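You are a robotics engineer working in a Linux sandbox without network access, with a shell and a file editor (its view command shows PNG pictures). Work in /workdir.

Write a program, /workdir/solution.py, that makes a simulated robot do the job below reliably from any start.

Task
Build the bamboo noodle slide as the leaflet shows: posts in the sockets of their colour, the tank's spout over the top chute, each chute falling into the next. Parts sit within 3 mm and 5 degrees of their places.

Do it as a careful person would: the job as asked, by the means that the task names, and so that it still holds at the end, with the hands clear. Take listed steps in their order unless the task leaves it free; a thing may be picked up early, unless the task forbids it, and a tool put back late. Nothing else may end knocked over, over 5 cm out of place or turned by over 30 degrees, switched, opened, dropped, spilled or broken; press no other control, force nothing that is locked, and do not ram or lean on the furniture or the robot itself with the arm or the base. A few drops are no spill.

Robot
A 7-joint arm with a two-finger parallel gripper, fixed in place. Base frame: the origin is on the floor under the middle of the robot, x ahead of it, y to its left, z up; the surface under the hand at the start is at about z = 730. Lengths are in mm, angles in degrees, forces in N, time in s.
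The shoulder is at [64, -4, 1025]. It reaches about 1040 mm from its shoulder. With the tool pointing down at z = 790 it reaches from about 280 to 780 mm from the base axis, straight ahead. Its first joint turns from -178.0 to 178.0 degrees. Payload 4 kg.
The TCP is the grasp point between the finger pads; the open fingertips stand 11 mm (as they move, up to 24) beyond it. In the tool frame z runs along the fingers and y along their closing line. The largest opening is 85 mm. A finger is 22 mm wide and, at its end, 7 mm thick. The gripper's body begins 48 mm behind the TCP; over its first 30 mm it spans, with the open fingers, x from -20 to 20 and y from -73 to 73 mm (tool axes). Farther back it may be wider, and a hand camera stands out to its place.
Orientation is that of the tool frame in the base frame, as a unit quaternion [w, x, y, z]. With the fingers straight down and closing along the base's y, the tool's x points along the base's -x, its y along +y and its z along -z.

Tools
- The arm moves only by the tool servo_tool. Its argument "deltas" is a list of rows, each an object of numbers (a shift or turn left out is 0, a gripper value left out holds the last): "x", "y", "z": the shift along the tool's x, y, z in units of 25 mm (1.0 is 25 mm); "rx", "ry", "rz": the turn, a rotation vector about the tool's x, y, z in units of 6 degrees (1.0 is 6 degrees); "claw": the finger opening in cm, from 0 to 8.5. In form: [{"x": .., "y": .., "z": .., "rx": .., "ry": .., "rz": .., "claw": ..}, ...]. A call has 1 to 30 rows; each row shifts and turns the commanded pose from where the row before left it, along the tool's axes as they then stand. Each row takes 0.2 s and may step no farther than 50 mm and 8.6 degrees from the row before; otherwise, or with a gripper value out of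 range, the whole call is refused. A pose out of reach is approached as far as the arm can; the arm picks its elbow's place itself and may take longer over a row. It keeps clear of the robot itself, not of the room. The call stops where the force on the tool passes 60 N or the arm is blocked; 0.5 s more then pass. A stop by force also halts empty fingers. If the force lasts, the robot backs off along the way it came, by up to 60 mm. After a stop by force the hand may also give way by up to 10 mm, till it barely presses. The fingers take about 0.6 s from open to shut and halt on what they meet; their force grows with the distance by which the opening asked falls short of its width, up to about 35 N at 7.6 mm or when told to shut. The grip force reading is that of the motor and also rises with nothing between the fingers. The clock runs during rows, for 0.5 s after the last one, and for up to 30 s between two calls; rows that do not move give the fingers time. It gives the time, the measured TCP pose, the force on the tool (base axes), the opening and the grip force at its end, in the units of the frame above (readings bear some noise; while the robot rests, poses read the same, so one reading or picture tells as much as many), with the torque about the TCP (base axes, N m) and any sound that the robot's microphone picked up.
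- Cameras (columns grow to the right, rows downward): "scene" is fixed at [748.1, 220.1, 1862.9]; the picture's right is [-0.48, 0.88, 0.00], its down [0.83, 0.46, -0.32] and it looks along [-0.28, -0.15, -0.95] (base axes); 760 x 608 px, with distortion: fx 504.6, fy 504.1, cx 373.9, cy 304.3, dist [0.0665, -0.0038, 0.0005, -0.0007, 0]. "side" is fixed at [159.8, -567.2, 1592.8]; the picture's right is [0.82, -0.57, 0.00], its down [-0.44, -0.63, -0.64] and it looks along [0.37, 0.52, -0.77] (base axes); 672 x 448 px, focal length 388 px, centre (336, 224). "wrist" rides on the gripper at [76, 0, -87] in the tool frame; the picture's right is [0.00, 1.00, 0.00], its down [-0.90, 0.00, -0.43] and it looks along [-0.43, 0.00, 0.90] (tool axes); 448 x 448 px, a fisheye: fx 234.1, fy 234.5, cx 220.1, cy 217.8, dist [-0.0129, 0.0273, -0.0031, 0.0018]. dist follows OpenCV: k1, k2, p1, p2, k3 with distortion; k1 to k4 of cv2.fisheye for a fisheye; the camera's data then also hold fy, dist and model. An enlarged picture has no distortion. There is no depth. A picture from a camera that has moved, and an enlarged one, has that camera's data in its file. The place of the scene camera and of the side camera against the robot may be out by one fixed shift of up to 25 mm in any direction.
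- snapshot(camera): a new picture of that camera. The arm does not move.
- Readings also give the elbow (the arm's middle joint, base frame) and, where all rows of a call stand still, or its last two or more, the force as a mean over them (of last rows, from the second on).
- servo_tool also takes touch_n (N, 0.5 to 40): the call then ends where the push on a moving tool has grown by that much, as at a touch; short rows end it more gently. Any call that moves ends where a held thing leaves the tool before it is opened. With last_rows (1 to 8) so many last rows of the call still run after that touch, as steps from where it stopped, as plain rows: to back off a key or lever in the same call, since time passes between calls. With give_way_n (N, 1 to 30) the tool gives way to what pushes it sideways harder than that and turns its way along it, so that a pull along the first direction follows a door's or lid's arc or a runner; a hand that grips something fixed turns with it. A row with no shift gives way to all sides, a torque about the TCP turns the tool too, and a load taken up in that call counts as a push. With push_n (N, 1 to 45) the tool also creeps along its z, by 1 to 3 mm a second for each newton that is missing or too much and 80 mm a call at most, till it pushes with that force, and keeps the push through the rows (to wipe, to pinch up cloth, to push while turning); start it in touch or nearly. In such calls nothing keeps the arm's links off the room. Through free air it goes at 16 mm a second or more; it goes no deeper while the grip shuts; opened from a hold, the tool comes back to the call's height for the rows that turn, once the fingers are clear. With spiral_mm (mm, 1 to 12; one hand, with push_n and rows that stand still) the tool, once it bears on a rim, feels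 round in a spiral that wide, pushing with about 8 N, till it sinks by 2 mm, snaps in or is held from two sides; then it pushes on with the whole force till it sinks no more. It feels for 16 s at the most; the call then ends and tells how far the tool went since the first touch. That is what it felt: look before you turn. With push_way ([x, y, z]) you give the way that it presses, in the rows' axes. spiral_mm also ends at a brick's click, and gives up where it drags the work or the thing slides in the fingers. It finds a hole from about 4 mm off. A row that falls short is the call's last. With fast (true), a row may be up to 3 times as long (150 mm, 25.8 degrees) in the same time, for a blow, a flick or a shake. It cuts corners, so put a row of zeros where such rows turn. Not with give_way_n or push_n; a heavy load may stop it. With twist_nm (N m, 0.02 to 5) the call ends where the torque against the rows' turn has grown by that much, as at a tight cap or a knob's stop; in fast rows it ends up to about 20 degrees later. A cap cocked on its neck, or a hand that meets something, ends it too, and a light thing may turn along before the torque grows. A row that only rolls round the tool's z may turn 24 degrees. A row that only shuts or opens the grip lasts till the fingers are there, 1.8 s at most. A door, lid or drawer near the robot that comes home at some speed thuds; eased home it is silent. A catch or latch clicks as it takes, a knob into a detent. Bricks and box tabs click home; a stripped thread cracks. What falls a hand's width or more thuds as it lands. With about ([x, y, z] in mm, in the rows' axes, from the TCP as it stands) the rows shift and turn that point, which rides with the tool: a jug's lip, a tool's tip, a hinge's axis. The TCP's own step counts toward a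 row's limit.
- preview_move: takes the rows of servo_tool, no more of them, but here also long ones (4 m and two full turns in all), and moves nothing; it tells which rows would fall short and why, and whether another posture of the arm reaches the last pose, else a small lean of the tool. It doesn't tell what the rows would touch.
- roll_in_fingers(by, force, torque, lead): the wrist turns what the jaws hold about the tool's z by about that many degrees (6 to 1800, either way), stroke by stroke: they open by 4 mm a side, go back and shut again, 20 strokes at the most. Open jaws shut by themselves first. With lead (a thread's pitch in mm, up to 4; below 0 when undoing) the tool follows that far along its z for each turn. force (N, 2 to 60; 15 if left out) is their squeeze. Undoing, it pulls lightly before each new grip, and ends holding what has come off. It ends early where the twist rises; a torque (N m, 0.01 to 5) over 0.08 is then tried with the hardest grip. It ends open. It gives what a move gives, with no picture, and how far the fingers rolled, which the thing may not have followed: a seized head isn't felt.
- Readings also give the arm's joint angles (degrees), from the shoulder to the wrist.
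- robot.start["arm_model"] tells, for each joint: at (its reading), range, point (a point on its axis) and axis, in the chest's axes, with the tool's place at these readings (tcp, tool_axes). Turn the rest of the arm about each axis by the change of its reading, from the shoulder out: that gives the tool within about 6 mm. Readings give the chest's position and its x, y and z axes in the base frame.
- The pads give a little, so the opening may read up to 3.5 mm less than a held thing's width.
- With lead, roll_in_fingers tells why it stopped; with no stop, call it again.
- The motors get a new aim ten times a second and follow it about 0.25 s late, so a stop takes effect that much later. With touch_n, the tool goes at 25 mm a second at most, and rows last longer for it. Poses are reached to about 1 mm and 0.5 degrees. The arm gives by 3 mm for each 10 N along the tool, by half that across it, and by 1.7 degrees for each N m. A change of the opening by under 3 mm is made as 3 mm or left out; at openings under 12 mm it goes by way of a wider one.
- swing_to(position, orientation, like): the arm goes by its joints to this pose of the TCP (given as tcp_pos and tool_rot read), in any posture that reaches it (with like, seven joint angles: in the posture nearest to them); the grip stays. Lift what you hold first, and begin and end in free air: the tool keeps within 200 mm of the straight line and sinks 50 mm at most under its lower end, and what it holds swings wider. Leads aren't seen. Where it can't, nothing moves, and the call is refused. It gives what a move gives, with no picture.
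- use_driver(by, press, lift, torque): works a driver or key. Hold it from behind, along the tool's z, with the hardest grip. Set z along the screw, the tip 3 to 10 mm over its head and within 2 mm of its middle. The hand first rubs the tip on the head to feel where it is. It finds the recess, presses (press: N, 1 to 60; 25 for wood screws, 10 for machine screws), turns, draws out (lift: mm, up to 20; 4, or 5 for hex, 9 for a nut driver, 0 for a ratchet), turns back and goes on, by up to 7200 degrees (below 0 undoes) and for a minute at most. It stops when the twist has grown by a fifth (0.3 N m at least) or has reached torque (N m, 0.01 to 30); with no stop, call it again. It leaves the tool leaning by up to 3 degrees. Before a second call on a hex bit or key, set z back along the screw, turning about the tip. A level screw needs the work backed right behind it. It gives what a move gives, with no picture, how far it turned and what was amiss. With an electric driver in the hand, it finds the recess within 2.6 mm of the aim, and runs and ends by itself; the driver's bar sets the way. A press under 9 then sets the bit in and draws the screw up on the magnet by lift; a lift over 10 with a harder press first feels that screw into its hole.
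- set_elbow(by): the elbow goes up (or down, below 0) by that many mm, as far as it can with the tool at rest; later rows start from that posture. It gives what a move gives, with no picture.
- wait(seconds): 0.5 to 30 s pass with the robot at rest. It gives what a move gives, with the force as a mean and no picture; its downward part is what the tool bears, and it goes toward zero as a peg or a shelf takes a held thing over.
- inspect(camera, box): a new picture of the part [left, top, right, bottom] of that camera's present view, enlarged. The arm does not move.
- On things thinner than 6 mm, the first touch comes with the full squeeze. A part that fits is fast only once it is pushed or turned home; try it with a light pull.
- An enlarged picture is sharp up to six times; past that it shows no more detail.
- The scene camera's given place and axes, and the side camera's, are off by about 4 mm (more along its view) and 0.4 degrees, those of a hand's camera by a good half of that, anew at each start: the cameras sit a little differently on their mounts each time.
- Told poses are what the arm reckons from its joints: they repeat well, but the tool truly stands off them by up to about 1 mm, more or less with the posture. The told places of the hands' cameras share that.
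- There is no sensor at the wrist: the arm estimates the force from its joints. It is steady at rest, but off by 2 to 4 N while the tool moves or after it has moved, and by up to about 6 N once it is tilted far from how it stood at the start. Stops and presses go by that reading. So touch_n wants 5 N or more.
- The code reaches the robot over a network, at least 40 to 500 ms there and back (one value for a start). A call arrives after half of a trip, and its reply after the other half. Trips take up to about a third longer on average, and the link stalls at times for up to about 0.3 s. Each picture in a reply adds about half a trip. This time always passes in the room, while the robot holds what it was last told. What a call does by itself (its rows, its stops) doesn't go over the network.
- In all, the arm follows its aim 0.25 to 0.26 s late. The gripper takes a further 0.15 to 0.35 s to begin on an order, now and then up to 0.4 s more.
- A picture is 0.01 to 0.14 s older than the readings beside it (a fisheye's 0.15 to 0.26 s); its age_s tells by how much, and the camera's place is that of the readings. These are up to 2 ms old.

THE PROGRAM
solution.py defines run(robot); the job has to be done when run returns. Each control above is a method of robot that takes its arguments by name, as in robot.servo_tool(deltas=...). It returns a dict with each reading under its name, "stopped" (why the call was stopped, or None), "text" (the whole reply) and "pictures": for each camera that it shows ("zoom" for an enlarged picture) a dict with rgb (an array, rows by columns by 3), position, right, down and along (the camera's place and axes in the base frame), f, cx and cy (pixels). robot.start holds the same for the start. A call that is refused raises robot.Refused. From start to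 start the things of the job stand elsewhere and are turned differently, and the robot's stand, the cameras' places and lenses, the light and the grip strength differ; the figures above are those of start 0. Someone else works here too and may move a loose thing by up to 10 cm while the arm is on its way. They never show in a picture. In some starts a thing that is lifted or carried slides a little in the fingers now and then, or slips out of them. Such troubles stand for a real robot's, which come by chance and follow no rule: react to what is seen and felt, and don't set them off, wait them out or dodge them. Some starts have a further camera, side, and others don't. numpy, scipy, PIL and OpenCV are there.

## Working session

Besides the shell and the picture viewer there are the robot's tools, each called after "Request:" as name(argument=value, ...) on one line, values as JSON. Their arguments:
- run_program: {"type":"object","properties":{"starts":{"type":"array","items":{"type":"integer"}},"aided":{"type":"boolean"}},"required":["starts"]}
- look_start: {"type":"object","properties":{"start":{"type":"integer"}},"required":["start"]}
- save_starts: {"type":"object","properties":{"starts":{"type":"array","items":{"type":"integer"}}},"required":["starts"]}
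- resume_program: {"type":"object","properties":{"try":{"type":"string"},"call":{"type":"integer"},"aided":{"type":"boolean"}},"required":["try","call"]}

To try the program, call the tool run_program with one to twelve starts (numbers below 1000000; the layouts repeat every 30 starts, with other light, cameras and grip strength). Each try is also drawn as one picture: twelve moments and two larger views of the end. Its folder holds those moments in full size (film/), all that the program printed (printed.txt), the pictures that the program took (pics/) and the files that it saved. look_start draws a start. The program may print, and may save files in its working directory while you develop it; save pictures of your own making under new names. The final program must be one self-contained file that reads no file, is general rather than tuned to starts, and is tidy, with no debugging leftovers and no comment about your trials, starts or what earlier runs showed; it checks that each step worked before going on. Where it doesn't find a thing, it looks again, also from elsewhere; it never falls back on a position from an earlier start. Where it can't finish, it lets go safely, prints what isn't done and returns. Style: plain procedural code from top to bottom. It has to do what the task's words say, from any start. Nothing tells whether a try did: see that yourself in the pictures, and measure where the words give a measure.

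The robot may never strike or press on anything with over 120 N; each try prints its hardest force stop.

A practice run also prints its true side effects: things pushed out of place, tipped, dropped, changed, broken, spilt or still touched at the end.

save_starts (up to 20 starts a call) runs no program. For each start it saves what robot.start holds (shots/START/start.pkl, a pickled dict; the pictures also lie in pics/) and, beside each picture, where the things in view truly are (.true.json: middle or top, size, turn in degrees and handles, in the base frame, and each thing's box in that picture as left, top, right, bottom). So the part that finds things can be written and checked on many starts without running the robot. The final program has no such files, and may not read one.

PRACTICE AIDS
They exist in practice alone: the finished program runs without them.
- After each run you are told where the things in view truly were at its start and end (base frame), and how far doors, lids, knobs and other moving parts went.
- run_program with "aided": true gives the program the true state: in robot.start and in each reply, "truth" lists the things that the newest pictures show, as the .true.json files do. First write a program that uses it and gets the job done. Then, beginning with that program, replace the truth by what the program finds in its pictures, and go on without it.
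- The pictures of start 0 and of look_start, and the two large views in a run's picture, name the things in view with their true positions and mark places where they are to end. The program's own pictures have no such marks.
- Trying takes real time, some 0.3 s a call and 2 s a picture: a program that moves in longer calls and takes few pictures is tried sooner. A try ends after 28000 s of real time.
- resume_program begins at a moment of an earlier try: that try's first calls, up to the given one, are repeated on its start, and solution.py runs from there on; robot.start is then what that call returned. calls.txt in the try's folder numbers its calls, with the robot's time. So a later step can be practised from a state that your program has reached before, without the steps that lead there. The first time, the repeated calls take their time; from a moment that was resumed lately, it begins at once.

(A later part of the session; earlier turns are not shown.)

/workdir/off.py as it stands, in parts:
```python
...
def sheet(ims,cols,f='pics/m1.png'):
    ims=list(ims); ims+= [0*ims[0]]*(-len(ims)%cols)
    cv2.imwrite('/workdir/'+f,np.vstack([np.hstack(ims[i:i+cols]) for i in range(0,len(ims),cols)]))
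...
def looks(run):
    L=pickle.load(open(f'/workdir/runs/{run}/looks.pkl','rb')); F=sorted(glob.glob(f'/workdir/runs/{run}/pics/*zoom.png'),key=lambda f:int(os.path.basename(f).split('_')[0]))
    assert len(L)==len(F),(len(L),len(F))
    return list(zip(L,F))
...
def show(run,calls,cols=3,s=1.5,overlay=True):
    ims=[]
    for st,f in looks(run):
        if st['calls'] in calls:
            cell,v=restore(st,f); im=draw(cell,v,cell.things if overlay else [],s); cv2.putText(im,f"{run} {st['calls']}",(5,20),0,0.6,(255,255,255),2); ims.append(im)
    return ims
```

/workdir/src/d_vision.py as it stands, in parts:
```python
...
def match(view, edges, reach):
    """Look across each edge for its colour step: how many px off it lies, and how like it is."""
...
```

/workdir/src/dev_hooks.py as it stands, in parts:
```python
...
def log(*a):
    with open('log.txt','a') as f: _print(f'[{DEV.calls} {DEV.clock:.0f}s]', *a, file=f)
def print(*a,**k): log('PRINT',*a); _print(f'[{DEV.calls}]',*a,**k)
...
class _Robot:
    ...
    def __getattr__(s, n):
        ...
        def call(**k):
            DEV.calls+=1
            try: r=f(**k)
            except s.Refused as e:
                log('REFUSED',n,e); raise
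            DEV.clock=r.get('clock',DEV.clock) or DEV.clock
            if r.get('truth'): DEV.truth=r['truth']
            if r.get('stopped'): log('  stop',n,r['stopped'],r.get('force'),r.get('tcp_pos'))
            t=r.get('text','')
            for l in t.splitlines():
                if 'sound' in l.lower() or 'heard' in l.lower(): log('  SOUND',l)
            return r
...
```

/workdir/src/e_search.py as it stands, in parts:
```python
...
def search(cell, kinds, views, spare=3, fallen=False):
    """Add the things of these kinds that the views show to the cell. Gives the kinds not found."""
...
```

Request:
run_program(starts=[0,2,3,7])

```text
start 0: the program ran to its end; ended at 1612 s after 1102 calls; force stops 0; side effects: none; picture: runs/014_start0/film.png
truly, at the start (base frame, mm): noodle slide board middle [432.0, 54.0, 752.0], turned -92.0 degrees; short bamboo post middle [310.0, 262.0, 758.0], turned 85.0 degrees; short bamboo post middle [444.0, 610.0, 758.0], turned 174.0 degrees; medium bamboo post middle [462.0, 343.0, 784.0], turned -69.0 degrees; medium bamboo post middle [558.0, 532.0, 784.0], turned -162.0 degrees; long bamboo post middle [390.0, 323.0, 808.0], turned -7.0 degrees; long bamboo post middle [620.0, 525.0, 808.0], turned 1.0 degrees; tank bamboo post middle [373.0, 422.0, 836.0], turned -95.0 degrees; bamboo chute middle [766.0, 374.0, 758.0], turned -45.0 degrees; bamboo chute middle [592.0, 389.0, 758.0], turned 90.0 degrees; bamboo chute middle [711.0, 214.0, 758.0], turned -9.0 degrees; bamboo water tank middle [321.0, -398.0, 760.0], turned -93.0 degrees; tank lid middle [343.0, -295.0, 744.0], turned 170.0 degrees; catch tub middle [368.0, -185.0, 751.0], turned -90.0 degrees; bamboo sieve middle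 [490.0, -199.0, 746.0], turned -94.0 degrees; dipping cup middle [492.0, -313.0, 754.0], turned 36.0 degrees
truly, at the end (base frame, mm): noodle slide board middle [432.0, 54.0, 752.0], turned -92.0 degrees; short bamboo post middle [348.0, -45.0, 778.0], turned -5.0 degrees; short bamboo post middle [352.0, 56.0, 778.0], turned 70.0 degrees; medium bamboo post middle [502.0, -74.0, 803.0], turned -141.0 degrees; medium bamboo post middle [402.0, -70.0, 803.0], turned 28.0 degrees; long bamboo post middle [531.0, 85.0, 828.0], turned -20.0 degrees; long bamboo post middle [527.0, -14.0, 828.0], turned 165.0 degrees; tank bamboo post middle [534.0, 177.0, 856.0], turned -134.0 degrees; bamboo chute middle [529.0, 37.0, 923.0], turned -92.0 degrees; bamboo chute middle [453.0, -72.0, 873.0], turned 178.0 degrees; bamboo chute middle [349.0, 5.0, 823.0], turned 88.0 degrees; bamboo water tank middle [522.0, 165.0, 980.0], turned -137.0 degrees; tank lid middle [535.0, 177.0, 1017.0], turned -163.0 degrees; catch tub middle [360.0, 136.0, 771.0], turned -32.0 degrees; bamboo sieve middle [361.0, 135.0, 781.0], turned -41.0 degrees; dipping cup middle [442.0, 13.0, 774.0], turned 113.0 degrees
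[265] Step 6: the red doesn't go in.
[392] Step 7: the chute doesn't go in.
[488] Step 7: the chute doesn't go in.
[857] Step 16: the lid doesn't sit right.
[969] Step 17: the flag doesn't sit right.
[1019] Step 17: the flag doesn't sit right.
[1069] Step 17: the flag doesn't sit right.
[1102] open: []

start 2: the program ran to its end; ended at 971 s after 669 calls; force stops 0; side effects: none; picture: runs/014_start2/film.png
truly, at the start (base frame, mm): noodle slide board middle [468.0, 130.0, 752.0], turned -90.0 degrees; short bamboo post middle [297.0, 327.0, 758.0], turned -6.0 degrees; short bamboo post middle [628.0, 401.0, 758.0], turned 178.0 degrees; medium bamboo post middle [303.0, 566.0, 784.0], turned 151.0 degrees; medium bamboo post middle [335.0, 391.0, 784.0], turned 3.0 degrees; long bamboo post middle [668.0, 336.0, 808.0], turned -176.0 degrees; long bamboo post middle [412.0, 376.0, 808.0], turned 51.0 degrees; tank bamboo post middle [401.0, 532.0, 836.0], turned -78.0 degrees; bamboo chute middle [484.0, 433.0, 758.0], turned -91.0 degrees; bamboo chute middle [537.0, 600.0, 758.0], turned 177.0 degrees; bamboo chute middle [689.0, 467.0, 758.0], turned -176.0 degrees; bamboo water tank middle [311.0, -261.0, 760.0], turned -108.0 degrees; tank lid middle [488.0, -293.0, 744.0], turned 4.0 degrees; catch tub middle [384.0, -135.0, 751.0], turned -91.0 degrees; bamboo sieve middle [518.0, -133.0, 746.0], turned -89.0 degrees; dipping cup middle [457.0, -410.0, 754.0], turned 51.0 degrees
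truly, at the end (base frame, mm): noodle slide board middle [468.0, 130.0, 752.0], turned -90.0 degrees; short bamboo post middle [297.0, 327.0, 758.0], turned -6.0 degrees; short bamboo post middle [628.0, 401.0, 758.0], turned 178.0 degrees; medium bamboo post middle [303.0, 566.0, 784.0], turned 151.0 degrees; medium bamboo post middle [335.0, 391.0, 784.0], turned 3.0 degrees; long bamboo post middle [668.0, 336.0, 808.0], turned -176.0 degrees; long bamboo post middle [412.0, 376.0, 808.0], turned 51.0 degrees; tank bamboo post middle [401.0, 532.0, 836.0], turned -78.0 degrees; bamboo chute middle [484.0, 433.0, 758.0], turned -91.0 degrees; bamboo chute middle [537.0, 600.0, 758.0], turned 177.0 degrees; bamboo chute middle [689.0, 467.0, 758.0], turned -176.0 degrees; bamboo water tank middle [311.0, -261.0, 760.0], turned -108.0 degrees; tank lid middle [488.0, -293.0, 744.0], turned 4.0 degrees; catch tub middle [384.0, -135.0, 751.0], turned -91.0 degrees; bamboo sieve middle [518.0, -133.0, 746.0], turned -89.0 degrees; dipping cup middle [493.0, 175.0, 774.0], turned 112.0 degrees
[94] Step 2: the cup isn't where it was.
[148] Step 2: the cup is held too awry.
[219] Step 2: no cup is to be seen.
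[283] Step 2: no cup is to be seen.
[348] Step 2: no cup is to be seen.
[412] Step 2: no cup is to be seen.
[476] Step 2: no cup is to be seen.
[540] Step 2: no cup is to be seen.
[604] Step 2: no cup is to be seen.
[669] Step 2: no cup is to be seen.
[669] open: [1, 2, 3, 4, 5, 6, 7, 8, 9, 10, 11, 12, 13, 14, 15, 16]

start 3: the program ran to its end; ended at 1538 s after 818 calls; force stops 0; side effects: somen chute high is still touched; picture: runs/014_start3/film.png
truly, at the start (base frame, mm): noodle slide board middle [468.0, 180.0, 752.0], turned -90.0 degrees; short bamboo post middle [451.0, 642.0, 758.0], turned -56.0 degrees; short bamboo post middle [314.0, 649.0, 758.0], turned 168.0 degrees; medium bamboo post middle [381.0, 473.0, 784.0], turned -46.0 degrees; medium bamboo post middle [563.0, 663.0, 784.0], turned -33.0 degrees; long bamboo post middle [412.0, 410.0, 808.0], turned -164.0 degrees; long bamboo post middle [347.0, 403.0, 808.0], turned -78.0 degrees; tank bamboo post middle [395.0, 532.0, 836.0], turned -59.0 degrees; bamboo chute middle [483.0, 486.0, 758.0], turned -93.0 degrees; bamboo chute middle [550.0, 496.0, 758.0], turned -90.0 degrees; bamboo chute middle [772.0, 396.0, 758.0], turned 41.0 degrees; bamboo water tank middle [460.0, -366.0, 760.0], turned 140.0 degrees; tank lid middle [582.0, -334.0, 744.0], turned -40.0 degrees; catch tub middle [364.0, -71.0, 751.0], turned 148.0 degrees; bamboo sieve middle [508.0, -75.0, 746.0], turned -6.0 degrees; dipping cup middle [564.0, -222.0, 754.0], turned -28.0 degrees
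truly, at the end (base frame, mm): noodle slide board middle [468.0, 180.0, 752.0], turned -90.0 degrees; short bamboo post middle [349.0, 199.0, 770.0], turned -59.0 degrees; short bamboo post middle [388.0, 78.0, 778.0], turned 105.0 degrees; medium bamboo post middle [381.0, 473.0, 784.0], turned -46.0 degrees; medium bamboo post middle [563.0, 663.0, 784.0], turned -33.0 degrees; long bamboo post middle [412.0, 410.0, 808.0], turned -164.0 degrees; long bamboo post middle [347.0, 403.0, 808.0], turned -78.0 degrees; tank bamboo post middle [395.0, 532.0, 836.0], turned -59.0 degrees; bamboo chute middle [483.0, 486.0, 758.0], turned -93.0 degrees; bamboo chute middle [550.0, 496.0, 758.0], turned -90.0 degrees; bamboo chute middle [449.0, 85.0, 868.0], turned 90.0 degrees; bamboo water tank middle [460.0, -366.0, 760.0], turned 140.0 degrees; tank lid middle [582.0, -334.0, 744.0], turned -40.0 degrees; catch tub middle [393.0, 259.0, 771.0], turned -78.0 degrees; bamboo sieve middle [395.0, 261.0, 781.0], turned 83.0 degrees; dipping cup middle [494.0, 225.0, 774.0], turned 29.0 degrees
[157] Step 4: the hand met something.
[208] Step 4: the hand met something.
[257] Step 4: the hand met something.
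[420] Step 7: the chute doesn't sit right.
[508] Step 7: the chute doesn't go in.
[582] Step 7: the red isn't in its place.
[641] Step 7: the red isn't in its place.
[700] Step 7: the red isn't in its place.
[759] Step 7: the red isn't in its place.
[818] Step 7: the red isn't in its place.
[818] open: [6, 7, 8, 9, 10, 11, 12, 13, 14, 15, 16]

start 7: the program ran to its end; ended at 1901 s after 1190 calls; force stops 0; side effects: somen chute high is still touched; picture: runs/014_start7/film.png
truly, at the start (base frame, mm): noodle slide board middle [525.0, 25.0, 752.0], turned 176.0 degrees; short bamboo post middle [300.0, 219.0, 758.0], turned 175.0 degrees; short bamboo post middle [317.0, 135.0, 758.0], turned 27.0 degrees; medium bamboo post middle [358.0, 228.0, 784.0], turned -130.0 degrees; medium bamboo post middle [450.0, 237.0, 784.0], turned 139.0 degrees; long bamboo post middle [730.0, 225.0, 808.0], turned 82.0 degrees; long bamboo post middle [408.0, 524.0, 808.0], turned 23.0 degrees; tank bamboo post middle [322.0, 283.0, 836.0], turned 169.0 degrees; bamboo chute middle [478.0, 386.0, 758.0], turned -93.0 degrees; bamboo chute middle [556.0, 363.0, 758.0], turned -90.0 degrees; bamboo chute middle [654.0, 368.0, 758.0], turned -112.0 degrees; bamboo water tank middle [450.0, -435.0, 760.0], turned -104.0 degrees; tank lid middle [363.0, -344.0, 744.0], turned -10.0 degrees; catch tub middle [386.0, -233.0, 751.0], turned -84.0 degrees; bamboo sieve middle [527.0, -232.0, 746.0], turned -1.0 degrees; dipping cup middle [581.0, -475.0, 754.0], turned -6.0 degrees
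truly, at the end (base frame, mm): noodle slide board middle [525.0, 25.0, 752.0], turned 176.0 degrees; short bamboo post middle [529.0, 105.0, 778.0], turned 152.0 degrees; short bamboo post middle [429.0, 112.0, 778.0], turned -25.0 degrees; medium bamboo post middle [358.0, 228.0, 784.0], turned -130.0 degrees; medium bamboo post middle [450.0, 237.0, 784.0], turned 139.0 degrees; long bamboo post middle [730.0, 225.0, 808.0], turned 82.0 degrees; long bamboo post middle [408.0, 524.0, 808.0], turned 23.0 degrees; tank bamboo post middle [479.0, -240.0, 836.0], turned 94.0 degrees; bamboo chute middle [478.0, 386.0, 758.0], turned -93.0 degrees; bamboo chute middle [556.0, 363.0, 758.0], turned -90.0 degrees; bamboo chute middle [477.0, 108.0, 867.0], turned -4.0 degrees; bamboo water tank middle [450.0, -435.0, 760.0], turned -104.0 degrees; tank lid middle [363.0, -344.0, 744.0], turned -10.0 degrees; catch tub middle [609.0, 96.0, 771.0], turned -38.0 degrees; bamboo sieve middle [609.0, 95.0, 781.0], turned 79.0 degrees; dipping cup middle [568.0, -3.0, 774.0], turned 66.0 degrees
[161] Step 4: the hand met something.
[414] Step 7: the chute doesn't go in.
[511] Step 7: the chute doesn't go in.
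[608] Step 7: the chute doesn't go in.
[705] Step 7: the chute doesn't go in.
[802] Step 7: the chute doesn't go in.
[899] Step 7: the chute doesn't go in.
[996] Step 7: the chute doesn't go in.
[1093] Step 7: the chute doesn't go in.
[1190] Step 7: the chute doesn't go in.
[1190] open: [6, 7, 8, 9, 10, 11, 12, 13, 14, 15, 16]
```

```bash
cd /workdir; cat > lg.py <<'E'
import sys,re
run,a,b=sys.argv[1],int(sys.argv[2]),int(sys.argv[3]); pat=sys.argv[4] if len(sys.argv)>4 else None
for l in open(f'/workdir/runs/{run}/log.txt'):
    m=re.match(r'\[(\d+) ',l)
    if m and a<=int(m.group(1))<=b:
        l=re.sub(r'\s+',' ',l.rstrip()).replace('[ ','[').replace(' ]',']').replace('-0. ','0 ').replace(' 0. ',' 0 ')
        if pat and not re.search(pat,l): continue
        if not pat and re.match(r'\[\d+ \d+s\] \w+ (None|\d+) ',l) and 'lowered' not in l and 'twist' not in l: continue
        print(l[:190])
E
python lg.py 014_start0 205 500 | grep -v "fit .* d \[[^ ]* [^ ]* 0 0 0"
```

```text
[206 337s] fit red 0.60 n102 d [0.9 -1.07 -1.6 0.03 0.47 -0.] at [347.67 -45.33 750.01]
[206 337s] misfit 0.21 [0.27 0.63 -0.09 0.02 -0.57 -0.09]
[206 337s] ==== STEP 5 red real 324
[206 337s] planned in 1.1
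[206 337s] take red [445.57 610.53 730.] cost 9.0 tilt 12 joints [63. 73. 31. 12. 75. 98.] goal [352.06 54.44 750.]
[219 358s] gripped 29.2 off [0.06 0.58 -0.01 0.14 0.04 0.34] j3 -1.0
[222 360s] fit red 0.55 n93 d [1.18 -0.18 -0.59 -0.01 -0.66 0.02] at [445.51 610.14 763.81]
[222 360s] fit red 0.55 n93 d [0.01 0.05 0 0.05 -0.03 0.] at [445.53 610.22 763.81]
[230 373s] fit red 0.45 n94 d [-0.89 -1.66 -1.31 0.48 0.15 -0.07] at [280.25 27.63 801.59]
[230 373s] fit red 0.48 n94 d [-0.72 -1.81 -2.14 1.42 -0.44 -0.07] at [279.74 26.52 799.46]
[230 373s] fit board 0.65 n98 d [-0.65 2.41 0.25 0 -0.01 0.49] at [431.43 55.82 730.25]
[234 380s] stop servo_tool stopped in row 12: the force on the tool changed by as much as was asked; the commanded pose now lies on the row's line, as far along as the tool got [1.9, -0.6, -
[234 380s] lowered 13.57 off [0.43 -0.01 13.57 0.07 0 0.14] force [1.9 -0.6 -0.7] j3 0.5
[240 386s] fit red 0.47 n94 d [-0.29 -0.25 -0.57 0.94 -0.16 -0.08] at [281.18 29.97 802.24]
[240 386s] fit red 0.47 n95 d [-0.15 -0.29 -0.33 0.23 -0.06 -0.03] at [281.05 29.8 801.91]
[240 386s] fit board 0.65 n87 d [-0.77 2.43 0.22 0 0 0.44] at [431.3 55.84 730.22]
[244 393s] stop servo_tool stopped in row 11: the force on the tool changed by as much as was asked; the commanded pose now lies on the row's line, as far along as the tool got [0.7, 2.1, -0
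[244 393s] lowered 12.92 off [0.14 0.5 12.92 0.29 -0.08 0.03] force [0.7 2.1 -0.3] j3 -0.1
[250 398s] fit red 0.48 n94 d [0.2 0.24 -1.39 0.58 -0.19 0.07] at [281.92 29.9 801.12]
[250 398s] fit red 0.47 n95 d [-0.03 -0.29 -0.31 0.29 -0.08 0.05] at [281.93 29.76 800.81]
[250 398s] fit board 0.65 n90 d [-0.49 2.23 0.21 0 -0.01 0.43] at [431.59 55.64 730.21]
[254 405s] stop servo_tool stopped in row 10: the force on the tool changed by as much as was asked; the commanded pose now lies on the row's line, as far along as the tool got [1.5, 0.7, 2.
[254 405s] lowered 13.44 off [0.68 -0.24 13.47 -0.15 -0.24 -0.34] force [1.5 0.7 2.1] j3 -1.1
[260 411s] fit red 0.48 n95 d [-0.04 -0.07 0.22 0.14 0.03 0.01] at [281.11 29.23 802.02]
[260 411s] fit red 0.48 n95 d [-0.03 -0.04 -0.05 0.03 0.05 0.01] at [281.05 29.21 801.97]
[260 411s] fit board 0.64 n85 d [-0.58 2.49 0.35 0 -0.01 0.52] at [431.5 55.9 730.35]
[264 418s] stop servo_tool stopped in row 12: the force on the tool changed by as much as was asked; the commanded pose now lies on the row's line, as far along as the tool got [0.8, 1.5, -0
[264 418s] lowered 13.39 off [0.01 0.44 13.39 0.3 0 0.09] force [0.8 1.5 -0.4] j3 -1.7
[265 420s] PRINT Step 6: the red doesn't go in.
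[265 420s] PUT ASIDE
[304 477s] fit chute 0.89 n905 d [-0.07 0.13 0 0. 0 -0.02] at [593.18 389.48 730.]
[304 477s] fit leaflet 0.71 n585 d [0.08 -0.17 0 0. 0 0.02] at [704.98 -269.93 730.]
[304 477s] search missing []
[304 477s] search missing []
[304 477s] mount [-1.88 -3.55 1.03 0.01 -0.04 -0.08]
[304 477s] ==== STEP 5 red real 455
[304 477s] planned in 1.2
[304 477s] take red [482.67 -303.78 725.51] cost 6.9 tilt 0 joints [-36. 47. 91. 0 42. 6.] goal [352.08 54.3 750.]
[308 486s] fit tank 0.60 n141 d [0.46 0 0. 0 0 -1.09] at [321.47 -382.66 730.]
[315 496s] gripped 29.2 off [-0.13 -0.31 0.91 0.19 0.03 0.14] j3 -0.2
[318 498s] fit red 0.44 n86 d [-0.74 0.57 0.63 -0.23 -0.35 -0.01] at [481.2 -301.8 762.14]
[318 498s] fit red 0.44 n86 d [-0.13 0.16 -0.31 -0.19 -0.06 -0.01] at [481.09 -301.74 761.83]
[325 508s] fit red 0.47 n88 d [0.37 1.67 -0.86 -0.46 0.67 0.03] at [378.15 -14.37 801.98]
[325 508s] fit red 0.52 n90 d [0.05 0.47 0.55 -0.33 0.18 0.02] at [378.12 -14.06 802.53]
[325 508s] fit board 0.49 n149 d [-0.52 1.48 0.26 0 0 0.29] at [431.58 54.53 730.26]
[329 516s] lowered -1.72 off [0.07 0.04 -1.73 0.18 -0.14 -0.07] force [0.4 -0.1 6.3] j3 -1.2
[333 520s] fit red 0.65 n100 d [0.22 0.19 0.48 -0.47 0.1 -0.] at [351.72 55.25 749.02]
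[333 520s] misfit 0.43 [0.02 0.2 -1.24 0.34 -0.6 -0.07]
[333 520s] ==== STEP 6 chute real 493
[333 520s] planned in 0.2
[333 520s] take chute [712.71 212.89 730.] cost 2.1 tilt 0 joints [18. 68. 41. 0 71. -27.] goal [350.05 4.34 795.]
[339 530s] fit chute 0.71 n287 d [0.85 -0.38 0 0. 0 0.06] at [594.04 389.11 730.]
[339 530s] fit chute 0.90 n253 d [0.76 0.36 0 0. 0 0.02] at [713.47 213.25 730.]
[339 530s] fit chute 0.89 n298 d [0.98 -0.5 0 0. 0 0.28] at [769.07 372.52 730.]
[346 540s] gripped 45.5 off [0.27 -0.52 0.2 -0.11 0.01 0.1] j3 -0.1
[349 543s] fit chute 0.70 n108 d [-0.11 0.68 2.04 -0.09 -0.24 0.] at [712.25 213.78 767.05]
[349 543s] fit chute 0.70 n107 d [0.01 0.09 0.21 0.01 0.16 -0.08] at [712.18 213.87 767.26]
[357 556s] fit chute 0.67 n230 d [-0.76 0.3 0.08 -0.02 -0.13 0.03] at [407.47 -42.52 842.24]
[357 556s] fit chute 0.68 n212 d [-0.07 -0.01 -0.03 0.04 -0.02 -0.05] at [407.42 -42.51 842.21]
[357 556s] fit board 0.71 n565 d [-0.4 0.36 -0.98 0.01 -0.07 0.17] at [431.73 53.41 729.02]
[357 556s] fit red 0.73 n192 d [-0.87 -0.32 -0.17 -0.08 0.01 -0.] at [347.06 -45.88 748.73]
[357 556s] fit red 0.60 n168 d [-0.38 0.59 0.02 0.01 0.06 -0.] at [351.28 55.01 748.94]
[361 564s] stop servo_tool stopped in row 13: the force on the tool changed by as much as was asked; the commanded pose now lies on the row's line, as far along as the tool got [0.6, 0.3, 2.
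[361 564s] lowered 3.18 off [0.17 -0.53 3.18 -0.2 0.06 -0.12] force [0.6 0.3 2.3] j3 -2.0
[367 570s] fit chute 0.70 n226 d [0.08 -0.07 -0.45 -0.08 0 0.05] at [407.96 -42.9 841.77]
[367 570s] fit chute 0.69 n236 d [0.02 -0.01 0 0.03 -0.02 0.01] at [407.99 -42.9 841.77]
[367 570s] fit board 0.71 n550 d [-0.14 0.42 -1.25 0.01 -0.06 0.16] at [431.98 53.48 728.75]
[367 570s] fit red 0.73 n192 d [-0.83 -0.29 -0.2 -0.08 0 -0.] at [347.33 -45.75 748.45]
[367 570s] fit red 0.61 n168 d [-0.53 0.41 -0.03 0.02 0.07 0.] at [351.38 54.92 748.65]
[371 578s] stop servo_tool stopped in row 13: the force on the tool changed by as much as was asked; the commanded pose now lies on the row's line, as far along as the tool got [1.0, 0.8, 0.
[371 578s] lowered 3.11 off [0.06 -0.52 3.11 0.1 -0.04 0.29] force [1. 0.8 0.8] j3 -3.4
[377 583s] fit chute 0.68 n236 d [0.06 0.04 0.35 -0.23 -0.02 -0.19] at [407.39 -43.69 841.91]
[377 583s] fit chute 0.68 n236 d [0 -0.04 0 0.02 0 -0.] at [407.38 -43.72 841.91]
[377 583s] fit board 0.71 n554 d [-0.07 0.51 -1.09 0.01 -0.07 0.15] at [432.05 53.57 728.91]
[377 583s] fit red 0.72 n190 d [-0.71 -0.23 -0.18 -0.08 0.01 -0.] at [347.51 -45.6 748.62]
[377 583s] fit red 0.59 n175 d [-0.68 0.31 0.01 0.01 0.05 -0.] at [351.31 54.91 748.82]
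[381 591s] stop servo_tool stopped in row 13: the force on the tool changed by as much as was asked; the commanded pose now lies on the row's line, as far along as the tool got [0.2, 0.7, 1.
[381 591s] lowered 3.08 off [0.41 -0.83 3.09 0.25 0.01 0.1] force [0.2 0.7 1.6] j3 -4.4
[387 597s] fit chute 0.68 n224 d [-0.07 0.29 0.16 -0.31 0 0.1] at [407.23 -42.74 842.55]
[387 597s] fit chute 0.68 n222 d [-0.01 -0.01 -0.02 0.02 0 -0.] at [407.23 -42.74 842.53]
[387 597s] fit board 0.72 n563 d [-0.08 0.74 -1.02 0.01 -0.06 0.15] at [432.05 53.79 728.98]
[387 597s] fit red 0.72 n192 d [-0.63 -0.22 -0.2 -0.08 0 -0.] at [347.57 -45.35 748.67]
[387 597s] fit red 0.61 n167 d [-0.74 0.38 0.05 0.02 0.06 -0.] at [351.24 55.22 748.94]
[391 604s] stop servo_tool stopped in row 13: the force on the tool changed by as much as was asked; the commanded pose now lies on the row's line, as far along as the tool got [0.7, 1.3, 1.
[391 604s] lowered 3.13 off [0.35 -1.23 3.12 -0.17 0.21 0.04] force [0.7 1.3 1.1] j3 -5.3
[392 606s] PRINT Step 7: the chute doesn't go in.
[392 606s] PUT ASIDE
[396 618s] stop servo_tool stopped in row 21: the force on the tool changed by as much as was asked; the commanded pose now lies on the row's line, as far along as the tool got [0.4, 0.5, -0
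[430 662s] fit chute 0.88 n888 d [0.04 -0.08 0 0. 0 0.04] at [593.22 389.41 730.]
[430 662s] fit leaflet 0.71 n588 d [0.11 0.22 0 0. 0 -0.06] at [705.1 -269.62 730.]
[430 662s] search missing []
[430 662s] search missing []
[430 662s] mount [-1.88 -3.55 1.03 0.01 -0.04 -0.08]
[430 662s] ==== STEP 6 chute real 609
[430 662s] planned in 0.2
[430 662s] take chute [593.22 389.41 730.] cost 2.3 tilt 0 joints [36. 63. 52. 0 65. 54.] goal [350.18 4.2 795.]
[435 672s] fit chute 0.88 n254 d [0.35 0.17 0 0. 0 -0.09] at [593.57 389.58 730.]
[435 672s] fit chute 0.86 n324 d [0.13 0.14 0 0. 0 0.12] at [768.2 373.21 730.]
[442 683s] gripped 45.5 off [-0.4 -0.07 -0.4 0.08 0.08 0.07] j3 -1.0
[445 686s] fit chute 0.64 n114 d [-0.92 -0.88 2.2 -0.28 -0.05 0.07] at [591.07 388.79 766.6]
[445 686s] fit chute 0.65 n114 d [-0.14 -0.21 -0.07 -0.06 0 -0.1] at [590.93 388.55 766.52]
[453 697s] fit chute 0.64 n234 d [0.36 0.93 -0.18 0.23 -0.01 -0.09] at [407.9 -41.99 842.24]
[453 697s] fit chute 0.64 n232 d [0.02 0.02 0.05 -0.01 0 0.01] at [407.92 -41.98 842.29]
[453 697s] fit board 0.71 n555 d [-0.19 0.5 -1.05 0 -0.06 0.11] at [432.03 53.46 728.95]
[453 697s] fit red 0.72 n192 d [-0.52 -0.15 -0.18 -0.08 0 -0.] at [347.66 -45.62 748.68]
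[453 697s] fit red 0.59 n174 d [-0.38 0.2 0.02 0.03 0.06 -0.] at [351.58 54.72 748.89]
[457 705s] stop servo_tool stopped in row 13: the force on the tool changed by as much as was asked; the commanded pose now lies on the row's line, as far along as the tool got [1.0, -1.5, -
[457 705s] lowered 3.3 off [-0.13 -0.3 3.3 -0.15 0.29 -0.12] force [1. -1.5 -1.1] j3 -1.4
[463 710s] fit chute 0.66 n232 d [-0.05 0.01 0.19 -0.03 -0.01 0.08] at [407.59 -43.39 842.38]
[463 710s] fit chute 0.66 n232 d [0. 0 0 0.03 -0.02 0.] at [407.61 -43.37 842.38]
[463 710s] fit board 0.70 n552 d [-0.35 0.61 -0.91 0.01 -0.07 0.13] at [431.87 53.57 729.09]
[463 710s] fit red 0.73 n194 d [-0.83 -0.31 -0.15 -0.08 0.01 -0.] at [347.22 -45.7 748.83]
[463 710s] fit red 0.60 n174 d [-0.55 -0.03 0 0.04 0.06 0.] at [351.25 54.58 748.99]
[467 718s] stop servo_tool stopped in row 13: the force on the tool changed by as much as was asked; the commanded pose now lies on the row's line, as far along as the tool got [1.7, -0.4, -
[467 718s] lowered 2.96 off [0.28 -1.2 2.96 -0.25 0.21 -0.06] force [1.7 -0.4 -0.4] j3 -2.3
[473 724s] fit chute 0.65 n230 d [-0.47 0.32 0.02 -0.1 -0.04 -0.07] at [408.06 -43.35 841.51]
[473 724s] fit chute 0.65 n212 d [-0.04 -0.02 0.01 0.02 -0.02 -0.03] at [408.03 -43.36 841.51]
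[473 724s] fit board 0.70 n547 d [-0.32 0.73 -1.23 0.01 -0.06 0.08] at [431.9 53.68 728.77]
[473 724s] fit red 0.72 n193 d [-0.84 -0.39 -0.14 -0.08 0 -0.] at [347.16 -45.59 748.52]
[473 724s] fit red 0.60 n171 d [-0.55 -0.01 -0.02 0.03 0.05 0.] at [351.29 54.77 748.67]
[477 732s] stop servo_tool stopped in row 13: the force on the tool changed by as much as was asked; the commanded pose now lies on the row's line, as far along as the tool got [1.1, 1.2, 1.
[477 732s] lowered 3.31 off [0.31 -1.02 3.3 -0.17 0.14 -0.11] force [1.1 1.2 1.2] j3 -3.3
[483 738s] fit chute 0.66 n212 d [0.18 -0.51 0.16 -0.2 -0.01 -0.02] at [407.95 -44.26 842.06]
[483 738s] fit chute 0.66 n218 d [0.02 -0.01 -0.03 0.03 -0.01 0.02] at [407.97 -44.25 842.03]
[483 738s] fit board 0.70 n562 d [-0.33 0.43 -1.02 0.01 -0.07 0.09] at [431.9 53.38 728.98]
[483 738s] fit red 0.70 n193 d [-0.84 0.21 -0.17 -0.08 0.01 -0.] at [347.16 -45.3 748.69]
[483 738s] fit red 0.61 n170 d [-0.41 0.41 -0.01 0.01 0.05 -0.] at [351.42 54.87 748.87]
[487 746s] stop servo_tool stopped in row 13: the force on the tool changed by as much as was asked; the commanded pose now lies on the row's line, as far along as the tool got [0.4, 0.9, -1
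[487 746s] lowered 3.35 off [0.3 -0.77 3.35 -0.19 0.14 0.52] force [0.4 0.9 -1.5] j3 -4.5
[488 748s] PRINT Step 7: the chute doesn't go in.
[488 748s] PUT ASIDE
[493 761s] stop servo_tool stopped in row 21: the force on the tool changed by as much as was asked; the commanded pose now lies on the row's line, as far along as the tool got [-0.2, 0.2, 0
```

```bash
cd /workdir; sed -i "s/log('  stop',n,r\['stopped'\],/log('  stop',n,r['stopped'][:48],/" src/dev_hooks.py; sed -i 's/        print(l\[:190\])/        print(re.sub("was asked; the commanded.*got","",l)[:170])/' lg.py; python lg.py 014_start0 760 1110 | grep -v "fit .* d \[[^ ]* [^ ]* 0 0.\? 0" | grep -v "mount\|search missing \[\]\|planned"
```

```text
[760 1140s] fit chute 0.73 n93 d [0.14 -0.75 1.29 0.24 -0.07 1.82] at [768.41 372.9 766.08]
[760 1140s] fit chute 0.73 n92 d [0.73 -0.75 -0.02 0.11 0.07 0.12] at [769.11 372.21 766.07]
[768 1151s] fit chute 0.72 n198 d [0.16 0.57 0.61 0.1 -0.11 0.06] at [472.73 84.08 942.58]
[768 1151s] fit chute 0.72 n198 d [0.09 0.01 -0.07 -0.05 -0.04 -0.05] at [472.83 84.07 942.51]
[768 1151s] fit board 0.70 n499 d [-0.13 1.17 -0.88 -0.02 -0.01 0.19] at [432.05 54.25 729.12]
[768 1151s] fit blue 0.00 n0 d [0. 0 0. 0 0 0.] at [527.57 -14.34 749.17]
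[772 1160s] lowered 2.77 off [-0.32 1.76 2.76 0.3 0.31 -0.04] force [0.1 -0.4 8.7] j3 2.2
[778 1165s] fit chute 0.70 n199 d [-0.3 0.1 0.06 -0.26 0.08 -0.18] at [472.25 82.77 942.59]
[778 1165s] fit chute 0.71 n197 d [-0.09 -0.01 0.15 0.11 0.01 0.06] at [472.16 82.81 942.73]
[778 1165s] fit board 0.69 n471 d [-0.23 1. -0.52 -0.02 -0.01 0.21] at [431.95 54.08 729.48]
[782 1173s] lowered 2.72 off [0.35 1.62 2.72 0.21 0.13 -0.03] force [0.5 -0.1 7.1] j3 3.3
[788 1179s] fit chute 0.70 n199 d [-0.05 0.46 -0.6 0.03 0.06 0.11] at [472.03 83.02 941.83]
[788 1179s] fit chute 0.70 n198 d [-0.1 0.01 0.15 0.08 0 0.06] at [471.94 83.07 941.98]
[788 1179s] fit board 0.68 n466 d [-0.42 1.19 -0.61 -0.02 -0.01 0.21] at [431.77 54.27 729.4]
[792 1187s] lowered 2.15 off [-0.21 0.58 2.13 0.66 0.07 0.11] force [-0.1 -0.3 9.2] j3 4.6
[796 1192s] fit chute 0.89 n278 d [0.25 -0.92 -0.98 -0.38 -1.34 -0.13] at [530.61 34.81 895.6]
[796 1192s] misfit 0.49 [0.86 1.52 1.17 2.02 -0.27 -0.02]
[796 1192s] ==== STEP 14 tank real 1182
[796 1192s] take tank [320.67 -382.66 730.] cost 0.9 tilt 0 joints [-56. 41. 103. 0 36. 8.] goal [535.23 176.02 950.]
[808 1211s] gripped 52.5 off [0.44 0.47 0.5 0.26 0.01 0.09] j3 1.6
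[811 1213s] fit tank 0.50 n119 d [-0.76 0.5 -1.5 -0.02 0.15 -0.13] at [320.95 -381.87 763.49]
[811 1213s] fit tank 0.51 n119 d [-0.11 0.03 -0.06 0.03 0.04 -0.11] at [320.85 -381.83 763.44]
[818 1223s] fit tank 0.49 n123 d [-0.33 -0.19 0.08 0.02 0.12 0.15] at [460.75 168.17 997.32]
[818 1223s] fit tank 0.49 n124 d [-0.08 -0.06 -0.01 0 0.03 0.01] at [460.65 168.12 997.31]
[818 1223s] fit board 0.61 n368 d [-0.2 -0.16 -0.44 -0.02 0 -0.13] at [431.98 52.92 729.56]
[818 1223s] fit white 0.49 n243 d [-0.28 0.63 0.49 0.07 -0.16 -0.] at [535.32 176.41 750.01]
[822 1231s] lowered -1.41 off [-0.41 0.25 -1.41 0.05 -0.25 0.06] force [1.3 1.5 3.5] j3 0.2
[826 1236s] fit tank 0.48 n144 d [0.39 -0.66 0.33 0.23 -0.25 -0.15] at [535.58 176.03 949.01]
[826 1236s] misfit 0.41 [0.12 0.84 -1.01 0.29 -0.01 -0.09]
[826 1236s] ==== STEP 15 lid real 1233
[826 1236s] take lid [341.83 -296.59 730.] cost 1.4 tilt 0 joints [-46. 38. 114. 0 28. 3.] goal [535.23 176.02 1004.]
[839 1254s] gripped 17.5 off [-0.19 0.33 -0.09 -0.04 -0.11 -0.37] j3 1.1
[842 1256s] fit lid 0.64 n75 d [-0.36 -0.2 -0.96 -0.42 0.3 -0.] at [342.48 -295.8 764.34]
[842 1256s] fit lid 0.65 n75 d [-0.05 0 -0.04 -0.01 0.07 0.] at [342.42 -295.81 764.29]
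[849 1265s] fit lid 0.51 n76 d [-0.64 0.4 -0.16 0.51 0.41 -0.02] at [504.26 107.84 1044.83]
[849 1265s] fit lid 0.53 n79 d [-0.05 0.13 -0.04 0.13 0.03 -0.03] at [504.21 108. 1044.79]
[849 1265s] fit board 0.63 n355 d [0.21 -0.39 0.37 0 0.02 -0.03] at [432.38 52.69 730.37]
[849 1265s] fit tank 0.43 n139 d [-0.35 0.48 0.39 -0.06 -0.05 -0.16] at [535.3 176.02 950.7]
[853 1273s] lowered -2.52 off [-0.54 0.55 -2.52 0.09 0.3 0.03] force [1.4 0 1.9] j3 -2.0
[857 1277s] fit lid 0.70 n113 d [-0.51 0.3 -0.5 -0.04 -0.17 -0.] at [535.44 175.96 1001.68]
[857 1277s] misfit 1.01 [-0.14 0.16 -3.02 0.16 0.46 0.03]
[857 1277s] PRINT Step 16: the lid doesn't sit right.
[890 1315s] fit lid 0.66 n129 d [0.21 0.26 0.65 -0.37 -0.54 -0.] at [535.78 176.13 1002.33]
[890 1315s] ==== STEP 15 lid real 1306
[890 1315s] take lid [535.78 176.13 1002.33] cost 4.6 tilt 1 joints [21. 27. 72. 1. 80. -8.] goal [535.29 176.02 1004.]
[895 1325s] fit lid 0.70 n103 d [-0.31 -0.59 -0.11 -0.34 1.01 -0.01] at [535.23 175.45 1002.23]
[898 1328s] fit lid 0.70 n111 d [-0.34 -0.08 -0.55 0.27 0.41 0.] at [535.34 176.11 1001.79]
[902 1334s] gripped 17.5 off [-0.39 -0.27 0.29 -0.01 0 0.28] j3 -1.5
[905 1337s] fit lid 0.50 n65 d [-0.23 0.71 0.17 0.7 0.95 0.04] at [535.27 176.99 1042.85]
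[905 1337s] fit lid 0.58 n65 d [-0.24 0.14 -0.26 0.08 0.21 0.01] at [534.98 177.15 1042.59]
[910 1341s] fit lid 0.54 n72 d [0.55 0.46 -0.07 0.17 -0.13 0.02] at [523.07 102.76 1044.81]
[910 1341s] fit lid 0.54 n72 d [-0.01 0.01 -0.01 -0.07 -0.03 0.01] at [523.06 102.75 1044.8]
[910 1341s] fit board 0.64 n290 d [0.3 -0.13 0.29 0 0.01 0.02] at [432.47 53.01 730.3]
[910 1341s] fit tank 0.45 n153 d [-0.22 0.4 0.43 -0.01 -0.07 0.21] at [535.35 176.34 950.69]
[914 1348s] lowered -2.79 off [0.16 -0.04 -2.79 -0.25 -0.01 0.11] force [0.7 1. 0.8] j3 -4.7
[918 1352s] fit lid 0.68 n110 d [-0.6 -0.31 -0.04 -0.32 -0.37 0.] at [534.63 175.93 1001.87]
[918 1352s] misfit 0.98 [0.79 0.07 -2.82 0.2 0.17 0.11]
[918 1352s] ==== STEP 16 flag real 1340
[918 1352s] take flag [668.5 -244.14 735.94] cost 7.5 tilt 45 joints [2. 61. 84. 66. 50. -131.] goal [452.49 182.41 750.]
[929 1371s] gripped 12.0 off [-0.29 -0.23 0.48 -0.29 0.15 -0.07] j3 7.7
[932 1374s] fit flag 0.59 n15 d [0.04 -0.2 0.39 0.05 0.1 -0.15] at [668.81 -240.06 771.72]
[932 1374s] fit flag 0.59 n15 d [-0.01 0.03 0.34 0.21 0.05 -0.02] at [668.78 -240.05 771.76]
[939 1392s] fit flag 0.32 n15 d [0.13 -0.08 -0.29 -0.41 0.26 -0.22] at [448.65 106.99 808.53]
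[939 1392s] fit flag 0.37 n15 d [0.03 -0.02 -0.15 -0.47 0.04 -0.19] at [448.59 106.36 808.49]
[939 1392s] fit flag 0.14 n13 d [0.16 -0.12 -1.49 0.45 0.84 -0.14] at [458.37 99.56 813.87]
[939 1392s] fit flag 0.13 n13 d [0.04 -0.01 -0.29 0 0.29 -0.13] at [457.96 99.55 813.56]
[939 1392s] fit flag 0.29 n19 d [-1.13 0.9 -4.38 1.29 1.84 -0.03] at [433.86 119.59 802.11]
[939 1392s] fit flag 0.30 n19 d [0.02 -0.02 -0.03 0.13 0.43 -0.02] at [433.32 119.76 802.32]
[939 1392s] fit flag 0.11 n9 d [0.23 -0.19 -1.36 0.71 0.9 -0.03] at [467.26 92.66 823.66]
[939 1392s] fit flag 0.10 n9 d [0.04 -0.03 -0.2 0.09 0.12 -0.01] at [467.14 92.74 823.37]
[939 1392s] fit flag 0.31 n19 d [-0.05 -0.01 0.89 -0.48 -0.25 -0.04] at [425.96 125.98 806.84]
[939 1392s] fit flag 0.32 n19 d [-0.3 0.19 0.17 -0.36 -0.12 -0.03] at [425.81 125.77 806.84]
[939 1392s] fit flag 0.05 n4 d [0.46 -0.4 -1.66 1.15 1.38 0.05] at [475.3 86.31 839.65]
[939 1392s] fit flag 0.04 n4 d [0.06 -0.05 -0.25 0.18 0.21 0.01] at [475.17 86.43 839.12]
[939 1392s] fit flag 0.22 n29 d [2.05 -1.67 5.63 -0.83 -0.81 0.04] at [413.82 136.08 817.69]
[939 1392s] fit flag 0.22 n29 d [-0.15 0.11 0.48 -0.5 -0.5 0.01] at [414.11 135.73 817.44]
[939 1392s] fit flag 0.07 n19 d [0.18 -0.21 -0.06 -0.29 0.1 -0.13] at [448.95 107. 796.7]
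[939 1392s] fit flag 0.14 n19 d [0.14 -0.22 0.06 -0.47 0.14 -0.22] at [448.85 106.18 796.88]
[939 1392s] fit flag 0.45 n17 d [-0.03 0 -0.13 -0.28 0.54 -0.34] at [458.51 98.68 803.55]
[939 1392s] fit flag 0.49 n17 d [-0.18 0.13 0.29 0.03 0.3 -0.11] at [457.88 98.84 803.81]
[939 1392s] fit board 0.54 n334 d [-1.5 2.06 0.29 -0.03 -0.01 0.66] at [430.68 55.19 730.29]
[944 1398s] fit flag 0.60 n17 d [-0.33 0.1 2.11 -0.04 -0.48 0.03] at [518.04 220.32 811.15]
[944 1398s] fit flag 0.59 n16 d [-0.55 0.23 0.91 0.21 0.36 0.02] at [517. 220.84 812.06]
[944 1398s] fit board 0.56 n335 d [-1.03 2.4 -0.14 -0.05 -0.02 0.27] at [431.16 55.52 729.86]
[948 1408s] lowered -2.63 off [-0.12 -0.27 -2.59 -0.16 0 0.07] force [1.8 0.8 4.1] j3 -0.4
[952 1412s] fit flag 0.58 n45 d [1.31 2.43 1.53 -2.13 0.2 -0.49] at [451.9 184.2 749.32]
[952 1412s] misfit 0.9 [-0.04 -1.27 -0.44 -1.12 1.91 -0.42]
[952 1412s] ==== STEP 16 flag real 1393
[952 1412s] twist 120.1 90.0 tilt 12
[957 1418s] fit flag 0.58 n99 d [2.36 0.14 1.59 0.61 1.15 -1.43] at [452.26 185.44 750.93]
[960 1421s] fit flag 0.56 n90 d [2.38 0.35 2.77 0.12 0.96 -3.8] at [451.85 185.39 752.22]
[964 1427s] gripped 11.5 off [-0.2 -0.33 0.22 0.03 -0.25 -0.02] j3 -0.7
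[969 1435s] fit flag 0.16 n88 d [-0.3 2.4 0.2 -0.64 -0.33 0.58] at [453.17 183.9 752.62]
[969 1435s] PRINT Step 17: the flag doesn't sit right.
[1002 1478s] fit flag 0.67 n153 d [-1.87 0.46 0.08 -1.1 -0.88 -0.62] at [452.4 182.66 753.14]
[1002 1478s] ==== STEP 16 flag real 1444
[1002 1478s] twist 30.2 30.195219208840914 tilt 0
[1007 1490s] fit flag 0.72 n99 d [-0.12 -0.15 -0.18 0.09 0.11 -0.05] at [452.12 182.63 752.91]
[1010 1494s] fit flag 0.55 n82 d [-1.44 1.6 -0.71 0.27 -0.02 0.64] at [451.12 184.81 752.38]
[1014 1500s] gripped 12.0 off [0.15 0.39 -0.25 0 0.3 -0.11] j3 -1.2
[1019 1506s] fit flag 0.17 n83 d [-0.48 0.24 -0.17 -1.22 0.21 -0.98] at [452.06 182.45 751.96]
[1019 1506s] PRINT Step 17: the flag doesn't sit right.
[1052 1547s] fit flag 0.70 n175 d [-3.69 0.79 -1.73 -0.16 -3.21 -0.9] at [452.8 182.73 751.24]
[1052 1547s] ==== STEP 16 flag real 1494
[1052 1547s] twist 2.0 2.0067997210474005 tilt 0
[1057 1558s] fit flag 0.57 n99 d [0.06 0.49 -0.04 0.04 0.26 -0.38] at [452.49 183.15 751.1]
[1060 1562s] fit flag 0.60 n95 d [0.52 1. 0.05 -0.26 0.19 -0.71] at [453.02 183.13 751.23]
[1064 1568s] gripped 11.5 off [0.18 0.24 -1.17 -0.16 0 -0.15] j3 -1.2
[1069 1573s] fit flag 0.20 n93 d [-0.79 1.99 -0.22 0.32 -0.14 0.04] at [452.98 184.91 750.65]
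[1069 1573s] PRINT Step 17: the flag doesn't sit right.
[1102 1612s] fit flag 0.68 n173 d [-2.78 -0.68 -1.01 -1.04 -2.24 -0.75] at [453.29 182.54 750.39]
[1102 1612s] ==== STEP 16 flag real 1542
[1102 1612s] PRINT open: []
[1102 1612s] END real 1542
```

```bash
cd /workdir; python -c "
from off import *
print([s['calls'] for s,f in looks('014_start0') if s['calls']>915])
sheet(show('014_start0',[932,937,939,944,952,957,960,969,1007,1010,1019,1069],s=1.1),4)
"
```

```text
[918, 922, 925, 932, 937, 939, 942, 944, 952, 957, 960, 969, 975, 978, 981, 984, 987, 990, 993, 996, 999, 1002, 1007, 1010, 1019, 1025, 1028, 1031, 1034, 1037, 1040, 1043, 1046, 1049, 1052, 1057, 1060, 1069, 1075, 1078, 1081, 1084, 1087, 1090, 1093, 1096, 1099, 1102]
```

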